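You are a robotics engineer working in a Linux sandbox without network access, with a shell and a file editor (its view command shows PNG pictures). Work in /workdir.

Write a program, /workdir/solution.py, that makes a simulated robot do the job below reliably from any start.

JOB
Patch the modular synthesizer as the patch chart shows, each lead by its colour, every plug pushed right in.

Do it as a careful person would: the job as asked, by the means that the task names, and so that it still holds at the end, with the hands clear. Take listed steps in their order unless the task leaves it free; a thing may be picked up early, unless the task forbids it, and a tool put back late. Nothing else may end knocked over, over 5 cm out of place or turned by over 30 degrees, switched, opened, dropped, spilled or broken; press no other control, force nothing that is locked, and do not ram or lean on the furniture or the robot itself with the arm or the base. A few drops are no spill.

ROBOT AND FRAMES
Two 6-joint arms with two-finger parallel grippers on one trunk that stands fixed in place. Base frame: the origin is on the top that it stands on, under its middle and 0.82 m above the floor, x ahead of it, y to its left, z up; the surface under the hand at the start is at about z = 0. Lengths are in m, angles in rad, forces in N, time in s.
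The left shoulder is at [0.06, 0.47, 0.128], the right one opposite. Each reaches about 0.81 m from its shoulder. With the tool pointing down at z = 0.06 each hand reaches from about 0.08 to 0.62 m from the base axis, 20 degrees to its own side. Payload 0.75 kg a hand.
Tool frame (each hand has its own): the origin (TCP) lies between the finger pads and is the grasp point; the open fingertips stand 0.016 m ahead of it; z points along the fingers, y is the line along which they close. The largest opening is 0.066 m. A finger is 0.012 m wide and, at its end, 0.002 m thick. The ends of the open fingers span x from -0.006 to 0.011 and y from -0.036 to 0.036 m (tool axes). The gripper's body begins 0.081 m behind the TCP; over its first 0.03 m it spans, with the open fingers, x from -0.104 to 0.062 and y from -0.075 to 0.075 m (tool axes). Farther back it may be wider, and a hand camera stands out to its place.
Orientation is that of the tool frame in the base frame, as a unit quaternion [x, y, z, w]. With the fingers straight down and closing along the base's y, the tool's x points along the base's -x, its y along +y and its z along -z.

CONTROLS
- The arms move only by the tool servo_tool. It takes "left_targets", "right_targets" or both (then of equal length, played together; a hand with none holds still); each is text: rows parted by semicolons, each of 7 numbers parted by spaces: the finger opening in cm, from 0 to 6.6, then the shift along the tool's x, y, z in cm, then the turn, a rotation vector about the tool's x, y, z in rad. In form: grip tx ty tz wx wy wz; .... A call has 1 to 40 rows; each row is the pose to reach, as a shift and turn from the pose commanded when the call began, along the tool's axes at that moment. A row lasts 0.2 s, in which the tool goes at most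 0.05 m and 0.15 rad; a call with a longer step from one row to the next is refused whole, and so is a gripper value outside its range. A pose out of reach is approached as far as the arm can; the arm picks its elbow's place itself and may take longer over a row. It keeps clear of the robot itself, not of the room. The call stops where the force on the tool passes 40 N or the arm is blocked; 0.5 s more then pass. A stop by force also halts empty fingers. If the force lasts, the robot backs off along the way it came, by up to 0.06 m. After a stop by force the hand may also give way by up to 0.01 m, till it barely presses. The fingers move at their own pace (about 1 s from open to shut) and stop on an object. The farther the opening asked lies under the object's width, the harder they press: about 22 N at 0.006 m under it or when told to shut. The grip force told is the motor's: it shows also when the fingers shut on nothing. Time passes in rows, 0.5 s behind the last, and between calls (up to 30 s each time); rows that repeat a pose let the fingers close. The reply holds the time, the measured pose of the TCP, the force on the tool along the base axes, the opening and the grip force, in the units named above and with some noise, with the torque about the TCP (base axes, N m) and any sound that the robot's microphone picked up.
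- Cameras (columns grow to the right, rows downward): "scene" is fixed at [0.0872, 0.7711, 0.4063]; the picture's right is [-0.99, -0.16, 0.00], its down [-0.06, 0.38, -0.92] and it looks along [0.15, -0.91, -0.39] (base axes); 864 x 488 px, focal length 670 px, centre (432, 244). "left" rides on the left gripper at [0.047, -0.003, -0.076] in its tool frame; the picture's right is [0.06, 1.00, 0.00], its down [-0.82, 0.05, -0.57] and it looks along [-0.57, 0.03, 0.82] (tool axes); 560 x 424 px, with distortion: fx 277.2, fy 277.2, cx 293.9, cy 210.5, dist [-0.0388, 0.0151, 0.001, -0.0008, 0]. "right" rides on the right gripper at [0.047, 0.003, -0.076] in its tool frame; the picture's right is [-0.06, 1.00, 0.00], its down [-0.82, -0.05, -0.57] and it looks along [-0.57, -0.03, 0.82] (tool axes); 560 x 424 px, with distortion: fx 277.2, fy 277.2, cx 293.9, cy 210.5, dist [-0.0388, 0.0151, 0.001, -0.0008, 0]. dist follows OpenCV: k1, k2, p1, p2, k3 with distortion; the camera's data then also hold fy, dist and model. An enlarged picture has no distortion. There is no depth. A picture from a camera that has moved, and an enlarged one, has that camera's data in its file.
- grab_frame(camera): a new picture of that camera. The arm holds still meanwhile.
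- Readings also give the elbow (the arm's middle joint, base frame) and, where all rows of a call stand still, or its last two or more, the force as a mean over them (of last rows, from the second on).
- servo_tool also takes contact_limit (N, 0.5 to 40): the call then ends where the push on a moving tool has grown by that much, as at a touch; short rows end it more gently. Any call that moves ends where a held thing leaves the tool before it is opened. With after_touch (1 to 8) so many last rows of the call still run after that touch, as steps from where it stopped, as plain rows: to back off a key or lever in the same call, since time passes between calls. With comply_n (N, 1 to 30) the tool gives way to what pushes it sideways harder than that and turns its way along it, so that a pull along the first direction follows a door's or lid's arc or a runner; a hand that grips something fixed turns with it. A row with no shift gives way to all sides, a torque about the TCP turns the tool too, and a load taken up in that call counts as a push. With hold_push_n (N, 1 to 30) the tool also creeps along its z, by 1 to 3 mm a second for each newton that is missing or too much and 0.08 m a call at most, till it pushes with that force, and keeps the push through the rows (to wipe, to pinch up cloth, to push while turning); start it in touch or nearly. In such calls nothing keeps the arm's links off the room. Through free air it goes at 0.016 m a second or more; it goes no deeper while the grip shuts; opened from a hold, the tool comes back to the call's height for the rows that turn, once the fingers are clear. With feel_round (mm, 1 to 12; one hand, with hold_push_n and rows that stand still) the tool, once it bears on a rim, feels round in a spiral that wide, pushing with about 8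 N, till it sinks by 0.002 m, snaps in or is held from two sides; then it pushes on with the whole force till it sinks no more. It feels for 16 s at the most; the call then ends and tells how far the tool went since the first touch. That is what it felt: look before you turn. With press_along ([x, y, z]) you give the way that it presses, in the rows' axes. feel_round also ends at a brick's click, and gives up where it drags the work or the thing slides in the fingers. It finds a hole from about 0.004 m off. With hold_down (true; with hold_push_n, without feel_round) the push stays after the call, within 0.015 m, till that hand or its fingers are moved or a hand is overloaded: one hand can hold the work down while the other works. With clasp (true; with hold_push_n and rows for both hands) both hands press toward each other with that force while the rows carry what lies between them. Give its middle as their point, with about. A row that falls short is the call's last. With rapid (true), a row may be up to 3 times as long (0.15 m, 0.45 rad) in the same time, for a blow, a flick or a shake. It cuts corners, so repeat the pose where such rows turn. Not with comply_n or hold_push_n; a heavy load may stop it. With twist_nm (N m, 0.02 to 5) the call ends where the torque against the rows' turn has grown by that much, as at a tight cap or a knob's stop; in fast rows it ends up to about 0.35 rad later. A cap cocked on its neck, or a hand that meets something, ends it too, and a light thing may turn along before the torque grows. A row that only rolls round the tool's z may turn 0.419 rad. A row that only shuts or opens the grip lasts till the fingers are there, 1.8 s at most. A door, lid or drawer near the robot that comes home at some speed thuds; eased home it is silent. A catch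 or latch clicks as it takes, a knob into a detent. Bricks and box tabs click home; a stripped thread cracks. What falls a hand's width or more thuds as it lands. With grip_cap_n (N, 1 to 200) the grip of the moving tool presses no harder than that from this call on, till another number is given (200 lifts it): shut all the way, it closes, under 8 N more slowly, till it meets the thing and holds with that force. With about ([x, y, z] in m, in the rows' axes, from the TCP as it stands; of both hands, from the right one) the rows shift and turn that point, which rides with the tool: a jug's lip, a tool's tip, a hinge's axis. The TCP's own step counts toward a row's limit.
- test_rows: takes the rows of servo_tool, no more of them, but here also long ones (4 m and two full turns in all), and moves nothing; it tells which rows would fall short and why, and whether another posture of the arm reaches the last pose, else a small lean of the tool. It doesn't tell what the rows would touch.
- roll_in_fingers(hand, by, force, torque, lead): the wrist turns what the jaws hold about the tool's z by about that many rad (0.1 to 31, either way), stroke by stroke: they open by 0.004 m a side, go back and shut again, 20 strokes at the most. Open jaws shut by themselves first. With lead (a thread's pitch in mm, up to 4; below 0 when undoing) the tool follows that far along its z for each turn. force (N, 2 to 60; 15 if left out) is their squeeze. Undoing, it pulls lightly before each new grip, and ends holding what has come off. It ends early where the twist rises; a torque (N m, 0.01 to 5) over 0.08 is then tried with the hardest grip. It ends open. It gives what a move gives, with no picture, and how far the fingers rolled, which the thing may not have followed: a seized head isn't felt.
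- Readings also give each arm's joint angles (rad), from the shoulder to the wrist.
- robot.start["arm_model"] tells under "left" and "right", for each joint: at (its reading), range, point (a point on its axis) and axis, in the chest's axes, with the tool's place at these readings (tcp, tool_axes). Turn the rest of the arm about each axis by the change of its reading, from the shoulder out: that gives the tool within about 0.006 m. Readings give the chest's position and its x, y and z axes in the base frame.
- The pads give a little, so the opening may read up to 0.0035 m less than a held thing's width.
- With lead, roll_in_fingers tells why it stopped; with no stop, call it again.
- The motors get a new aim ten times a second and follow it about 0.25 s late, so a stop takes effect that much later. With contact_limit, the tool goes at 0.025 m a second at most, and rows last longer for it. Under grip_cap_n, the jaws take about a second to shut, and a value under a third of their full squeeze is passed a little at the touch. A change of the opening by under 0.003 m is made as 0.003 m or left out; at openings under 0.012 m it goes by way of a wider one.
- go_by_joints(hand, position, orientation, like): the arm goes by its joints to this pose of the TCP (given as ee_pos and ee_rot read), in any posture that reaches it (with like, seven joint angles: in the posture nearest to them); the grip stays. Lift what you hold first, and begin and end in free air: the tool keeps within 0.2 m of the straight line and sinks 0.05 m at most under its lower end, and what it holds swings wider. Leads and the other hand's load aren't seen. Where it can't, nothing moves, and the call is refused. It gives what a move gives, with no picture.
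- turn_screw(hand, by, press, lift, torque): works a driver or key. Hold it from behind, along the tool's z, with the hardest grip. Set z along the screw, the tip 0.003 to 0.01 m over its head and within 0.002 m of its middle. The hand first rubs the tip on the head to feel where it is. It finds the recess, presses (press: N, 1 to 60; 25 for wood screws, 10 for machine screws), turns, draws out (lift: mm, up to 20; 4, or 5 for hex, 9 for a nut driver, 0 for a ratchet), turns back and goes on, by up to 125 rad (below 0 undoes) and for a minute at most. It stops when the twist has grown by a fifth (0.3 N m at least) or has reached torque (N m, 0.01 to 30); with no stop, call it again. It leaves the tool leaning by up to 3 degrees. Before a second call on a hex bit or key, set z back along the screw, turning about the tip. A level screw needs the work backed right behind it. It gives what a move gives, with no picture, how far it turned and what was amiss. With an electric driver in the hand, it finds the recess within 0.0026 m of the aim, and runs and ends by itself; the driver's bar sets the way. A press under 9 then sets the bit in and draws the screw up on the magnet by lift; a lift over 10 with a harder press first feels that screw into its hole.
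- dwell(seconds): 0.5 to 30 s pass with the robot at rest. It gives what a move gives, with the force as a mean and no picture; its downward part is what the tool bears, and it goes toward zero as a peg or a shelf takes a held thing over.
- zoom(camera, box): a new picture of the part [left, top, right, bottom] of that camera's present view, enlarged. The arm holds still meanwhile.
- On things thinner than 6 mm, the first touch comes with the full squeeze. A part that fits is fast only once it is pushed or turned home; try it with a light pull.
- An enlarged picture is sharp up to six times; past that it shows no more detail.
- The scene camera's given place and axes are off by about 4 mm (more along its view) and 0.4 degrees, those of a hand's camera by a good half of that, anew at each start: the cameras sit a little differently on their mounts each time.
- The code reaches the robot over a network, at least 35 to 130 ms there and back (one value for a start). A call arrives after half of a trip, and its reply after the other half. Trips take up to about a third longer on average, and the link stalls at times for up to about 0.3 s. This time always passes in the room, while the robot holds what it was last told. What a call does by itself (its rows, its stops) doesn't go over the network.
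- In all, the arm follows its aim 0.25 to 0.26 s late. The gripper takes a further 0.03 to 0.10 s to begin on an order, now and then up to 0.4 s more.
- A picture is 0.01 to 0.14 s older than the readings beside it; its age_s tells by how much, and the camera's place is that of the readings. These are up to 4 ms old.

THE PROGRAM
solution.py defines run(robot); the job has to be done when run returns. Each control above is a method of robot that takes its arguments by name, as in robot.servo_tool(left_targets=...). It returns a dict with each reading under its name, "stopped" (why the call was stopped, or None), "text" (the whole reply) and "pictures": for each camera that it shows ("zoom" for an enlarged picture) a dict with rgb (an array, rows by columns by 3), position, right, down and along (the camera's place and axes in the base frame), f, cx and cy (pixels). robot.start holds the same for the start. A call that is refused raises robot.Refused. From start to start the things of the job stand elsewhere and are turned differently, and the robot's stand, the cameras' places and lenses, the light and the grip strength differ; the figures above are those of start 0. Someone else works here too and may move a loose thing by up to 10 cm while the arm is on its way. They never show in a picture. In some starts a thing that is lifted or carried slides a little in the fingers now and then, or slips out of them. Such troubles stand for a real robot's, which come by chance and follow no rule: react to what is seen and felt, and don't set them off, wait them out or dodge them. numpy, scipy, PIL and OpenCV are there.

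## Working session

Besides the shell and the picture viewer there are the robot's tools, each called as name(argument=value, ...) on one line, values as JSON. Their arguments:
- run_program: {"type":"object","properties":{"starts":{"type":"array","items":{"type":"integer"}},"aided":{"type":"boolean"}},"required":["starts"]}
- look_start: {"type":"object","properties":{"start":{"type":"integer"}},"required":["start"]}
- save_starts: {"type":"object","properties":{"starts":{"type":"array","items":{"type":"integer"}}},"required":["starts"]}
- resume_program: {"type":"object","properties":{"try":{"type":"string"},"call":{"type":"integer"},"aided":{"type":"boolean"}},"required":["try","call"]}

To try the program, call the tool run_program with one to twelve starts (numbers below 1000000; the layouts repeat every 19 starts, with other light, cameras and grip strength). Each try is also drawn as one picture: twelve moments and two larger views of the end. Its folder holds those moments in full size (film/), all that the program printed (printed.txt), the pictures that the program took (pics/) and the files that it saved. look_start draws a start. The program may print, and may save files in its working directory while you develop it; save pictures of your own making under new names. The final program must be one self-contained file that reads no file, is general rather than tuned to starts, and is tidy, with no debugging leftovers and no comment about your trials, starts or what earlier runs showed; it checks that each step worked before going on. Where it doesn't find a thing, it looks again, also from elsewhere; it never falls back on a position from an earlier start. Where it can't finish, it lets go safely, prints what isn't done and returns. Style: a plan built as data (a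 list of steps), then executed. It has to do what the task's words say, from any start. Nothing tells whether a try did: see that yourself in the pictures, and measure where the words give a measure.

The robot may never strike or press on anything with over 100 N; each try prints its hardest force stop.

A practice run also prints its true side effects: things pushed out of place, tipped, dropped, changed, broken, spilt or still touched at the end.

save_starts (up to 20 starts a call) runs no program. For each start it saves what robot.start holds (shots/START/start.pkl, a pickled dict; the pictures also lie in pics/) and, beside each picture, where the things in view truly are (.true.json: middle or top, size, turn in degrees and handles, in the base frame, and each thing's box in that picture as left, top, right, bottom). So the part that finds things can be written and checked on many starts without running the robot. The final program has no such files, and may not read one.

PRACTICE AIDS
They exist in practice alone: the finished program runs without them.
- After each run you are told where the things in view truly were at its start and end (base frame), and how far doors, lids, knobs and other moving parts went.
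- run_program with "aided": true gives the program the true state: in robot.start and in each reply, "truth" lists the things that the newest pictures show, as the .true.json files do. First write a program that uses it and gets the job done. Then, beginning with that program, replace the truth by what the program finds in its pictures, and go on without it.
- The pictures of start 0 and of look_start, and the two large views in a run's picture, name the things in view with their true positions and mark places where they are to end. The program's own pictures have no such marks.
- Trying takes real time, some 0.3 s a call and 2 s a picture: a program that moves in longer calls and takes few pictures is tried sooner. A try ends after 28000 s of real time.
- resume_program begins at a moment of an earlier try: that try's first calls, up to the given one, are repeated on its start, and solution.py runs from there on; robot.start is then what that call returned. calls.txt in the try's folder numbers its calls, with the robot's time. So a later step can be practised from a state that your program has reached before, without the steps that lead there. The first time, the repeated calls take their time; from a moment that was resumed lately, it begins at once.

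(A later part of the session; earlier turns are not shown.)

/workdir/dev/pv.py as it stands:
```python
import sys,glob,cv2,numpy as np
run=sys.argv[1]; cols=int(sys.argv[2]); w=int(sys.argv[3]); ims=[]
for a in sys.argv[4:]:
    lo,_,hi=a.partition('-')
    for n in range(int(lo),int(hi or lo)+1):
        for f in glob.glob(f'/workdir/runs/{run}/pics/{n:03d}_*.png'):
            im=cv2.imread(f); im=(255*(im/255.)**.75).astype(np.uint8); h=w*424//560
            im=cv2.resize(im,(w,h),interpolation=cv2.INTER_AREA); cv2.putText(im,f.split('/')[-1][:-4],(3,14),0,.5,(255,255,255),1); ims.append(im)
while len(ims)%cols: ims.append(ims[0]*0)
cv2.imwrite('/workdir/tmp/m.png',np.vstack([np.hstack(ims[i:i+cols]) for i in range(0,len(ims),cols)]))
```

View /workdir/tmp/m.png

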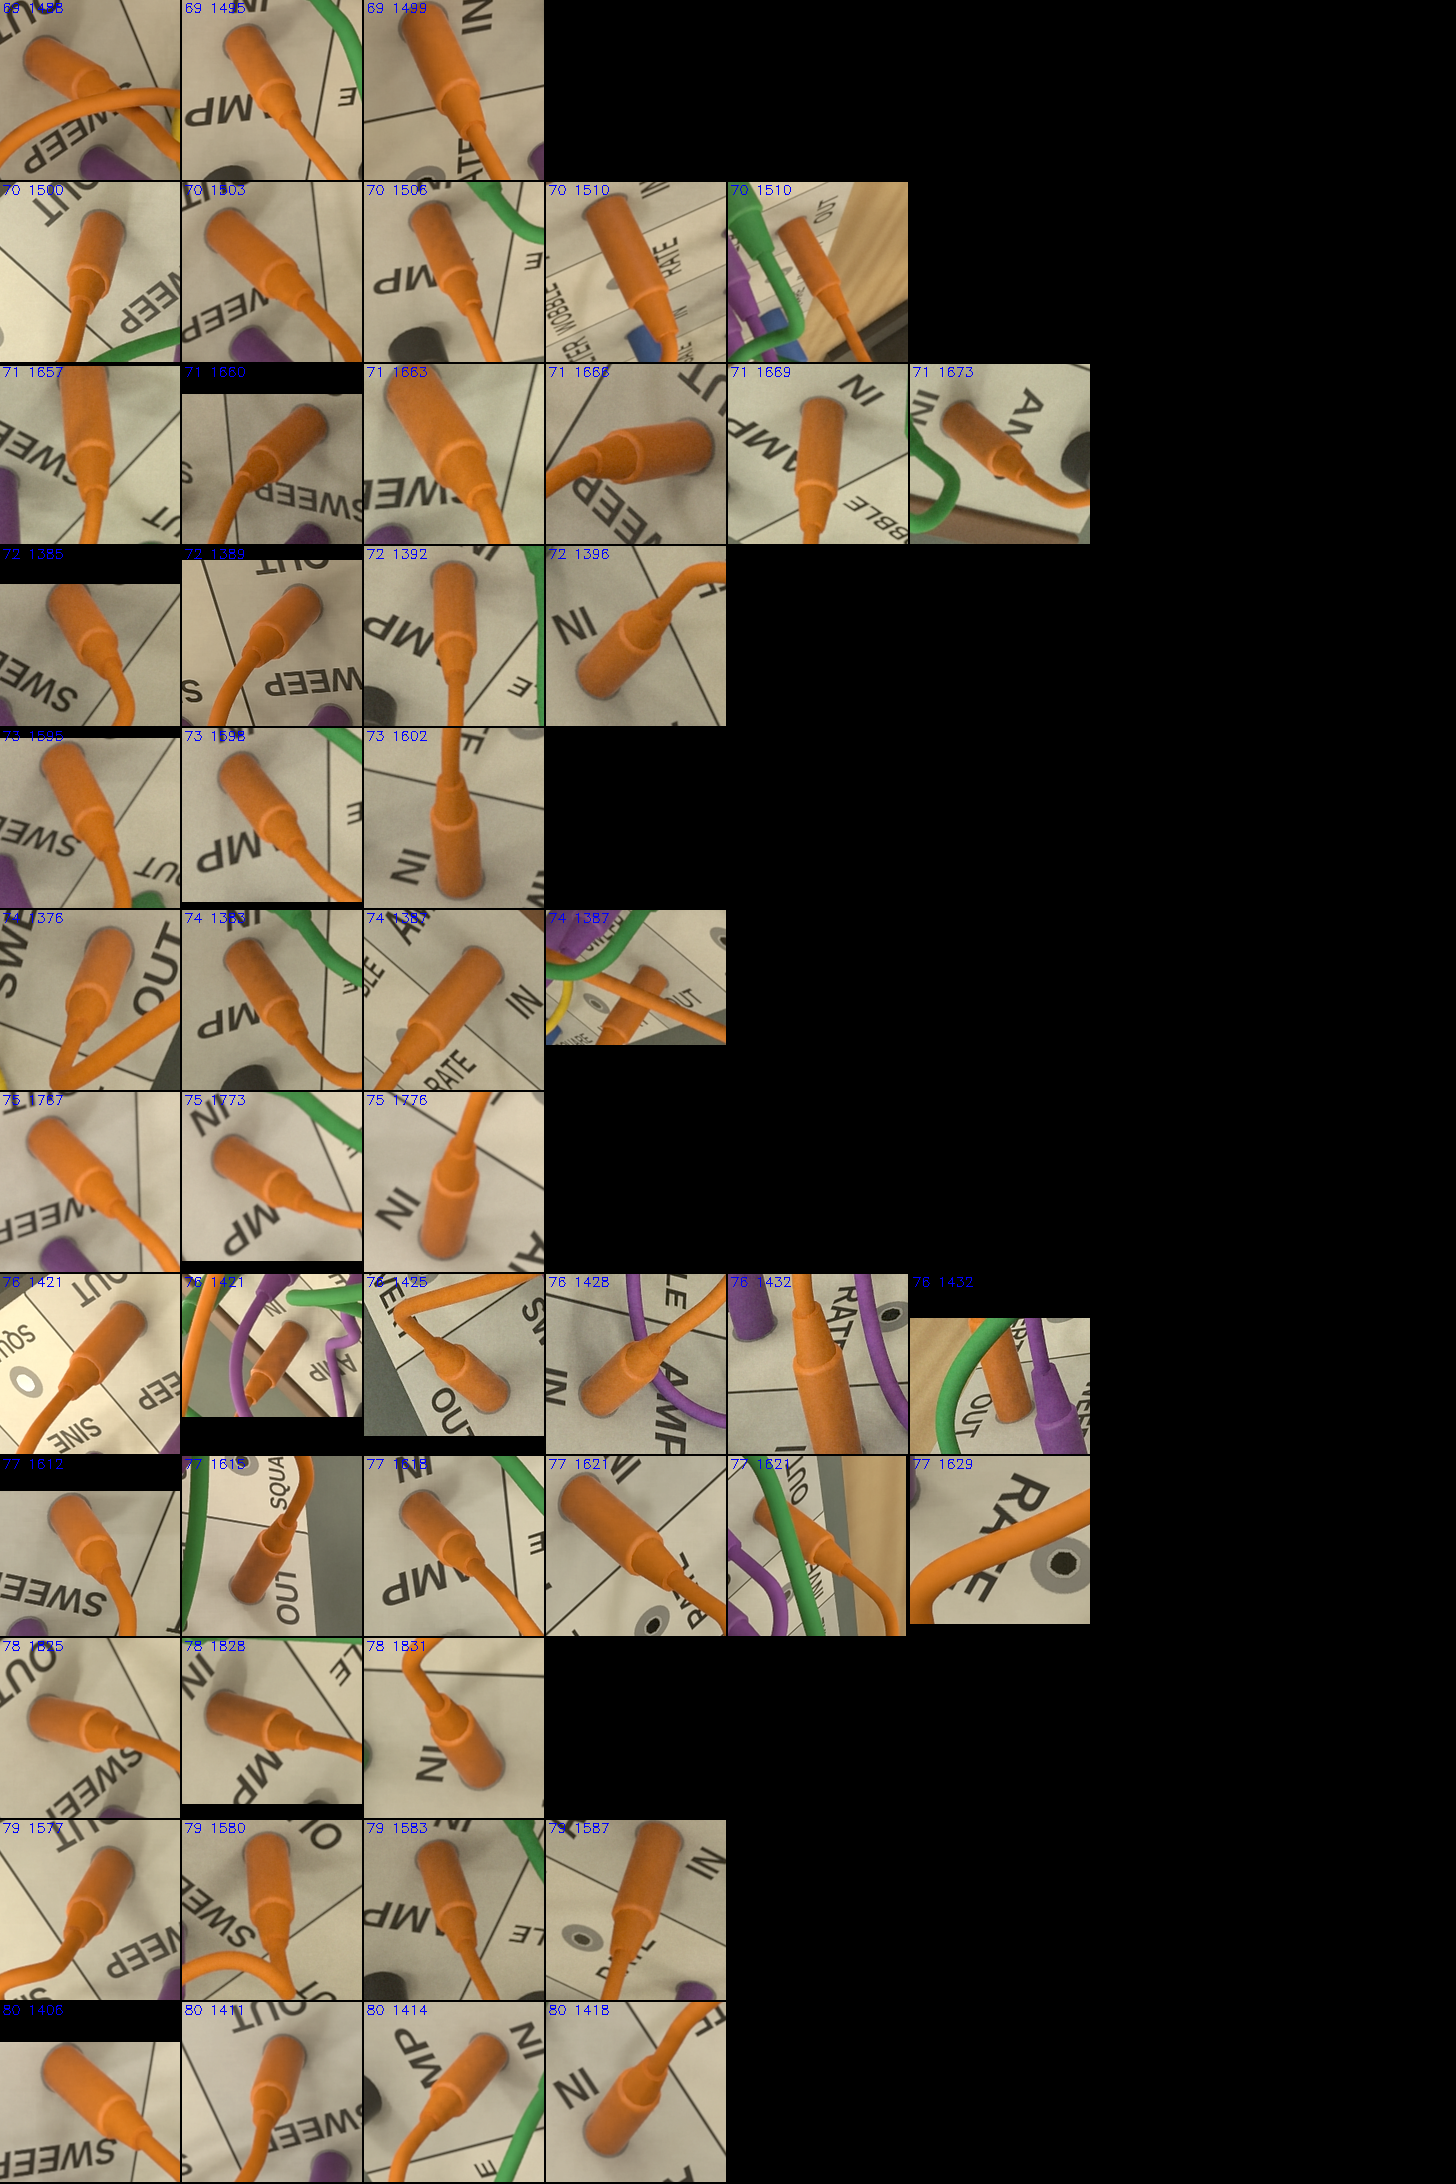

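```bash
cd /workdir; python3 - <<'E'
import glob,cv2,numpy as np
ims=[]
for d in sorted(glob.glob('runs/049_*')):
    im=cv2.imread(sorted(glob.glob(d+'/film/*.png'))[-1]); im=cv2.resize(im,(520,294),interpolation=cv2.INTER_AREA); cv2.putText(im,d[-2:],(3,16),0,.6,(255,255,255),2); ims.append(im)
cv2.imwrite('tmp/end.png',np.vstack([np.hstack(ims[i:i+3]) for i in range(0,12,3)]))
E
ls runs/049_start78/pics | grep png | sort -n | awk -F_ '$1>640 && $1<1300' | grep -v zoom | sed 's/.png//' | tr '\n' ' '
python3 - <<'E'
import glob,cv2,numpy as np,os
fs=sorted([f for f in glob.glob('/workdir/runs/049_start78/pics/*.png') if 'zoom' not in f and 690<int(os.path.basename(f).split('_')[0])<1130],key=lambda f:int(os.path.basename(f).split('_')[0]))
ims=[]
for f in fs[::2][:35]:
    im=cv2.imread(f); im=(255*(im/255.)**.75).astype(np.uint8)[0:330,110:450]; im=cv2.resize(im,(280,272),interpolation=cv2.INTER_AREA); cv2.putText(im,os.path.basename(f)[:-4],(3,14),0,.5,(255,255,255),1); ims.append(im)
while len(ims)%6: ims.append(ims[0]*0)
cv2.imwrite('/workdir/tmp/m.png',np.vstack([np.hstack(ims[i:i+6]) for i in range(0,len(ims),6)]))
E
```

```text
645_left 652_right 656_left 702_right 735_left 739_left 742_right 756_right 759_left 762_right 778_left 781_right 784_right 840_right 865_left 868_left 873_left 877_left 880_left 883_left 886_left 890_left 894_left 897_right 900_left 903_left 908_left 912_left 915_left 919_left 925_right 929_right 934_left 940_right 958_left 961_right 964_right 967_left 971_left 975_right 979_right 1010_right 1045_right 1048_left 1051_left 1054_right 1058_right 1073_left 1076_right 1080_right 1083_left 1086_left 1100_left 1103_right 1106_left 1110_left 1113_right 1128_left 1131_left 1134_right 1138_left 1142_right 1183_left 1186_left 1190_right 1193_right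 1197_left 1207_right 1211_left 1217_left 1235_left 1238_right 1241_left 1245_left 1250_left 1279_left 
```

View /workdir/tmp/end.png

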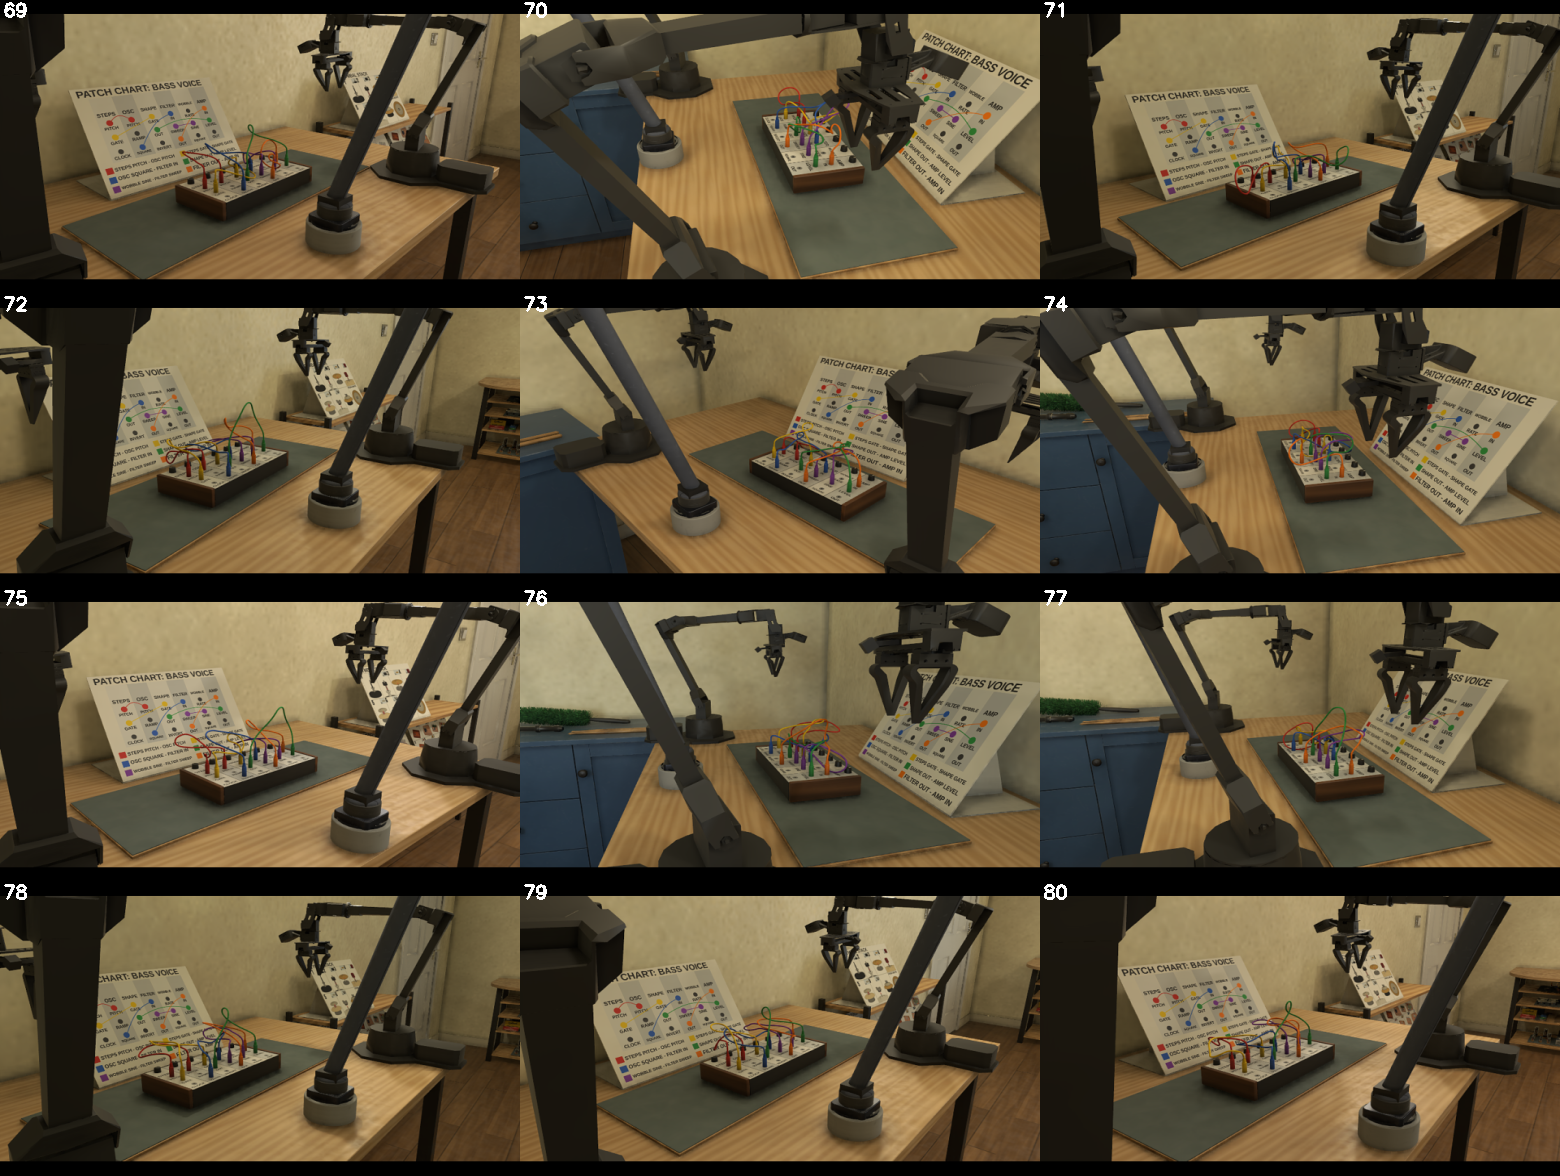

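View /workdir/tmp/m.png

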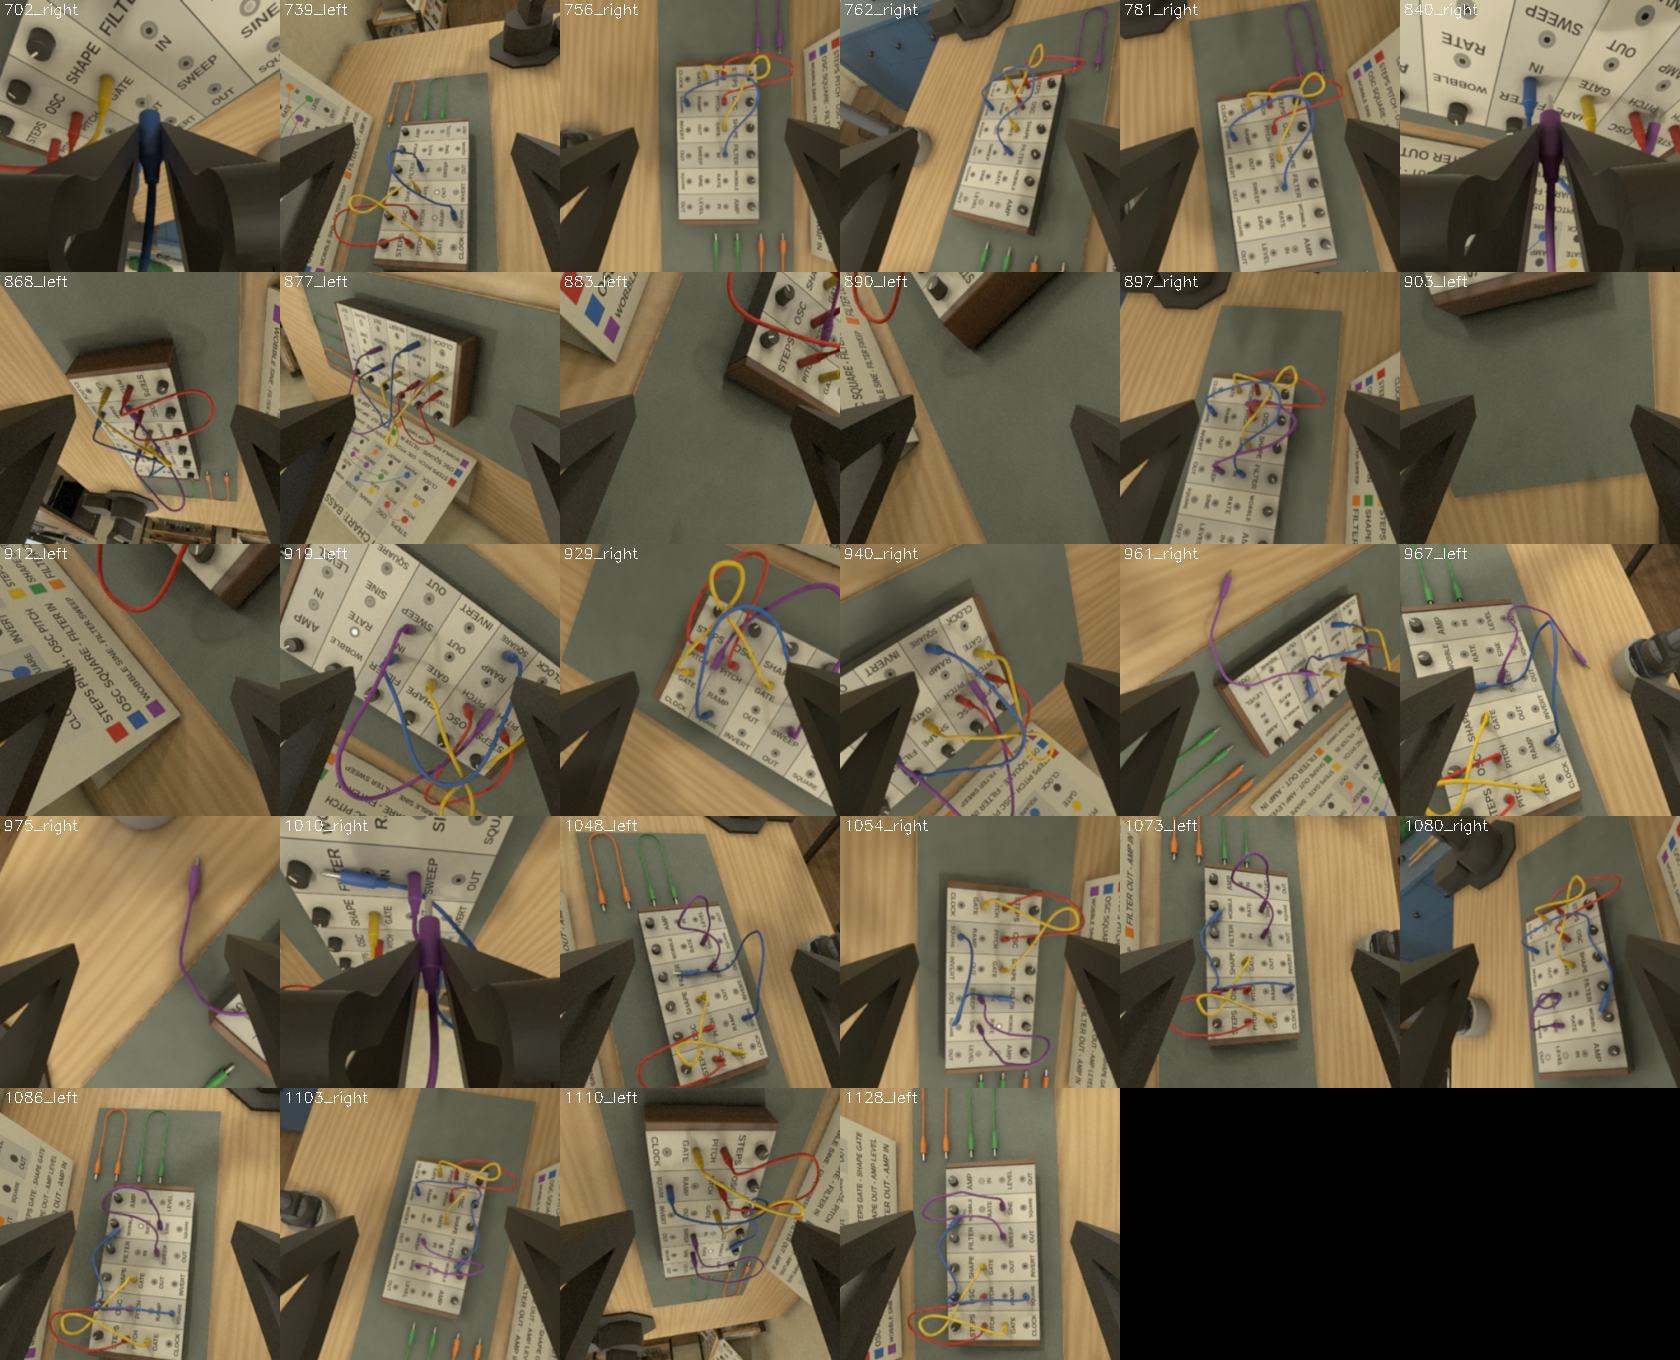

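```bash
cd /workdir; cmp solution.py runs/049_start69/solution.py && echo "same file as tested"; grep -n -E "^import|^from|open\(|pickle|imwrite|truth" solution.py; python3 dev/pv.py 049_start80 5 320 80-260
```

```text
same file as tested
7:import collections
8:import copy
9:import functools
10:import itertools
12:import cv2
13:import numpy as np
14:from scipy import ndimage
15:from scipy.sparse.csgraph import shortest_path
16:from scipy.spatial import ConvexHull, cKDTree
17:from scipy.spatial.distance import cdist
18:from scipy.spatial.transform import Rotation
163:    """One arm's kinematics, and the errors between its readings and the truth.
```

View /workdir/tmp/m.png

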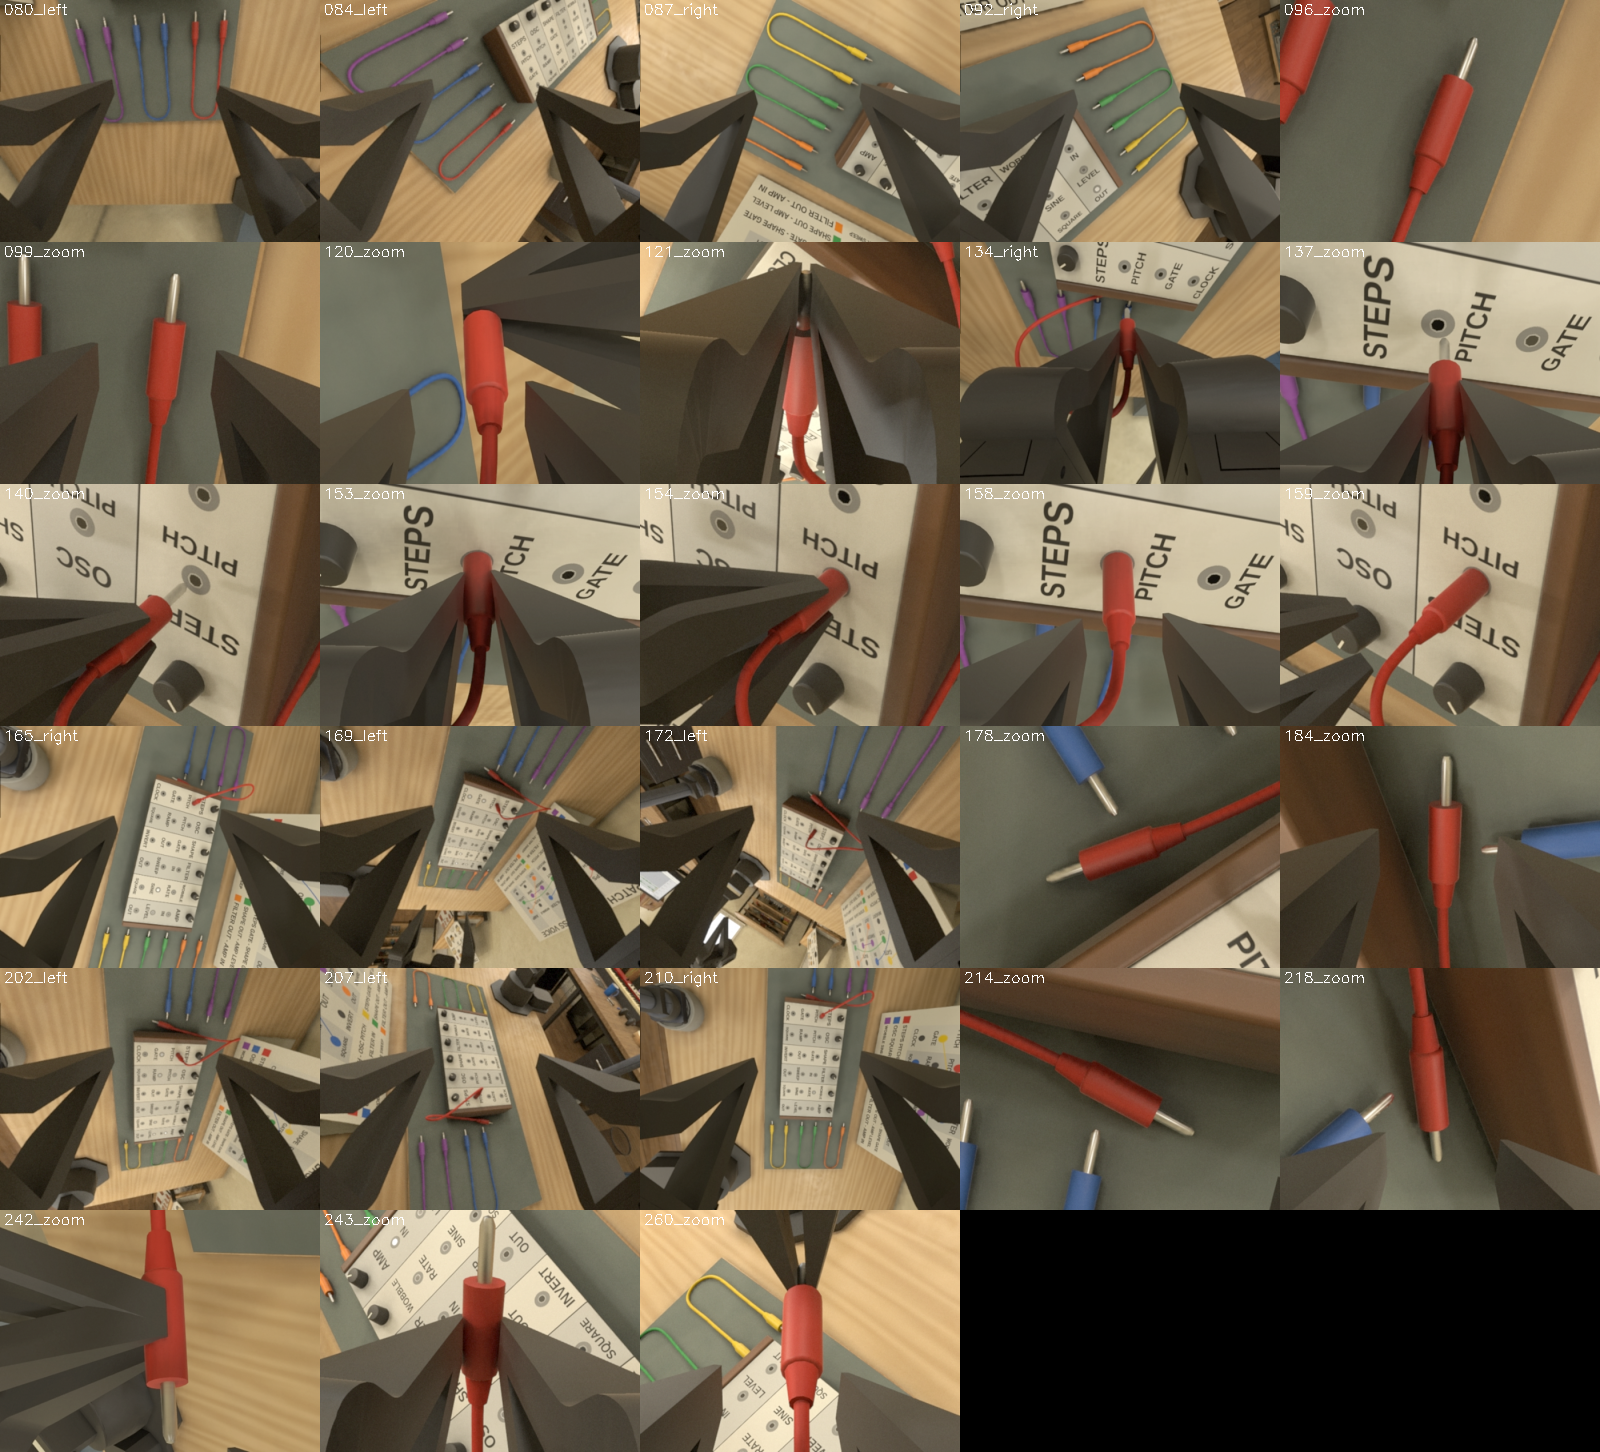

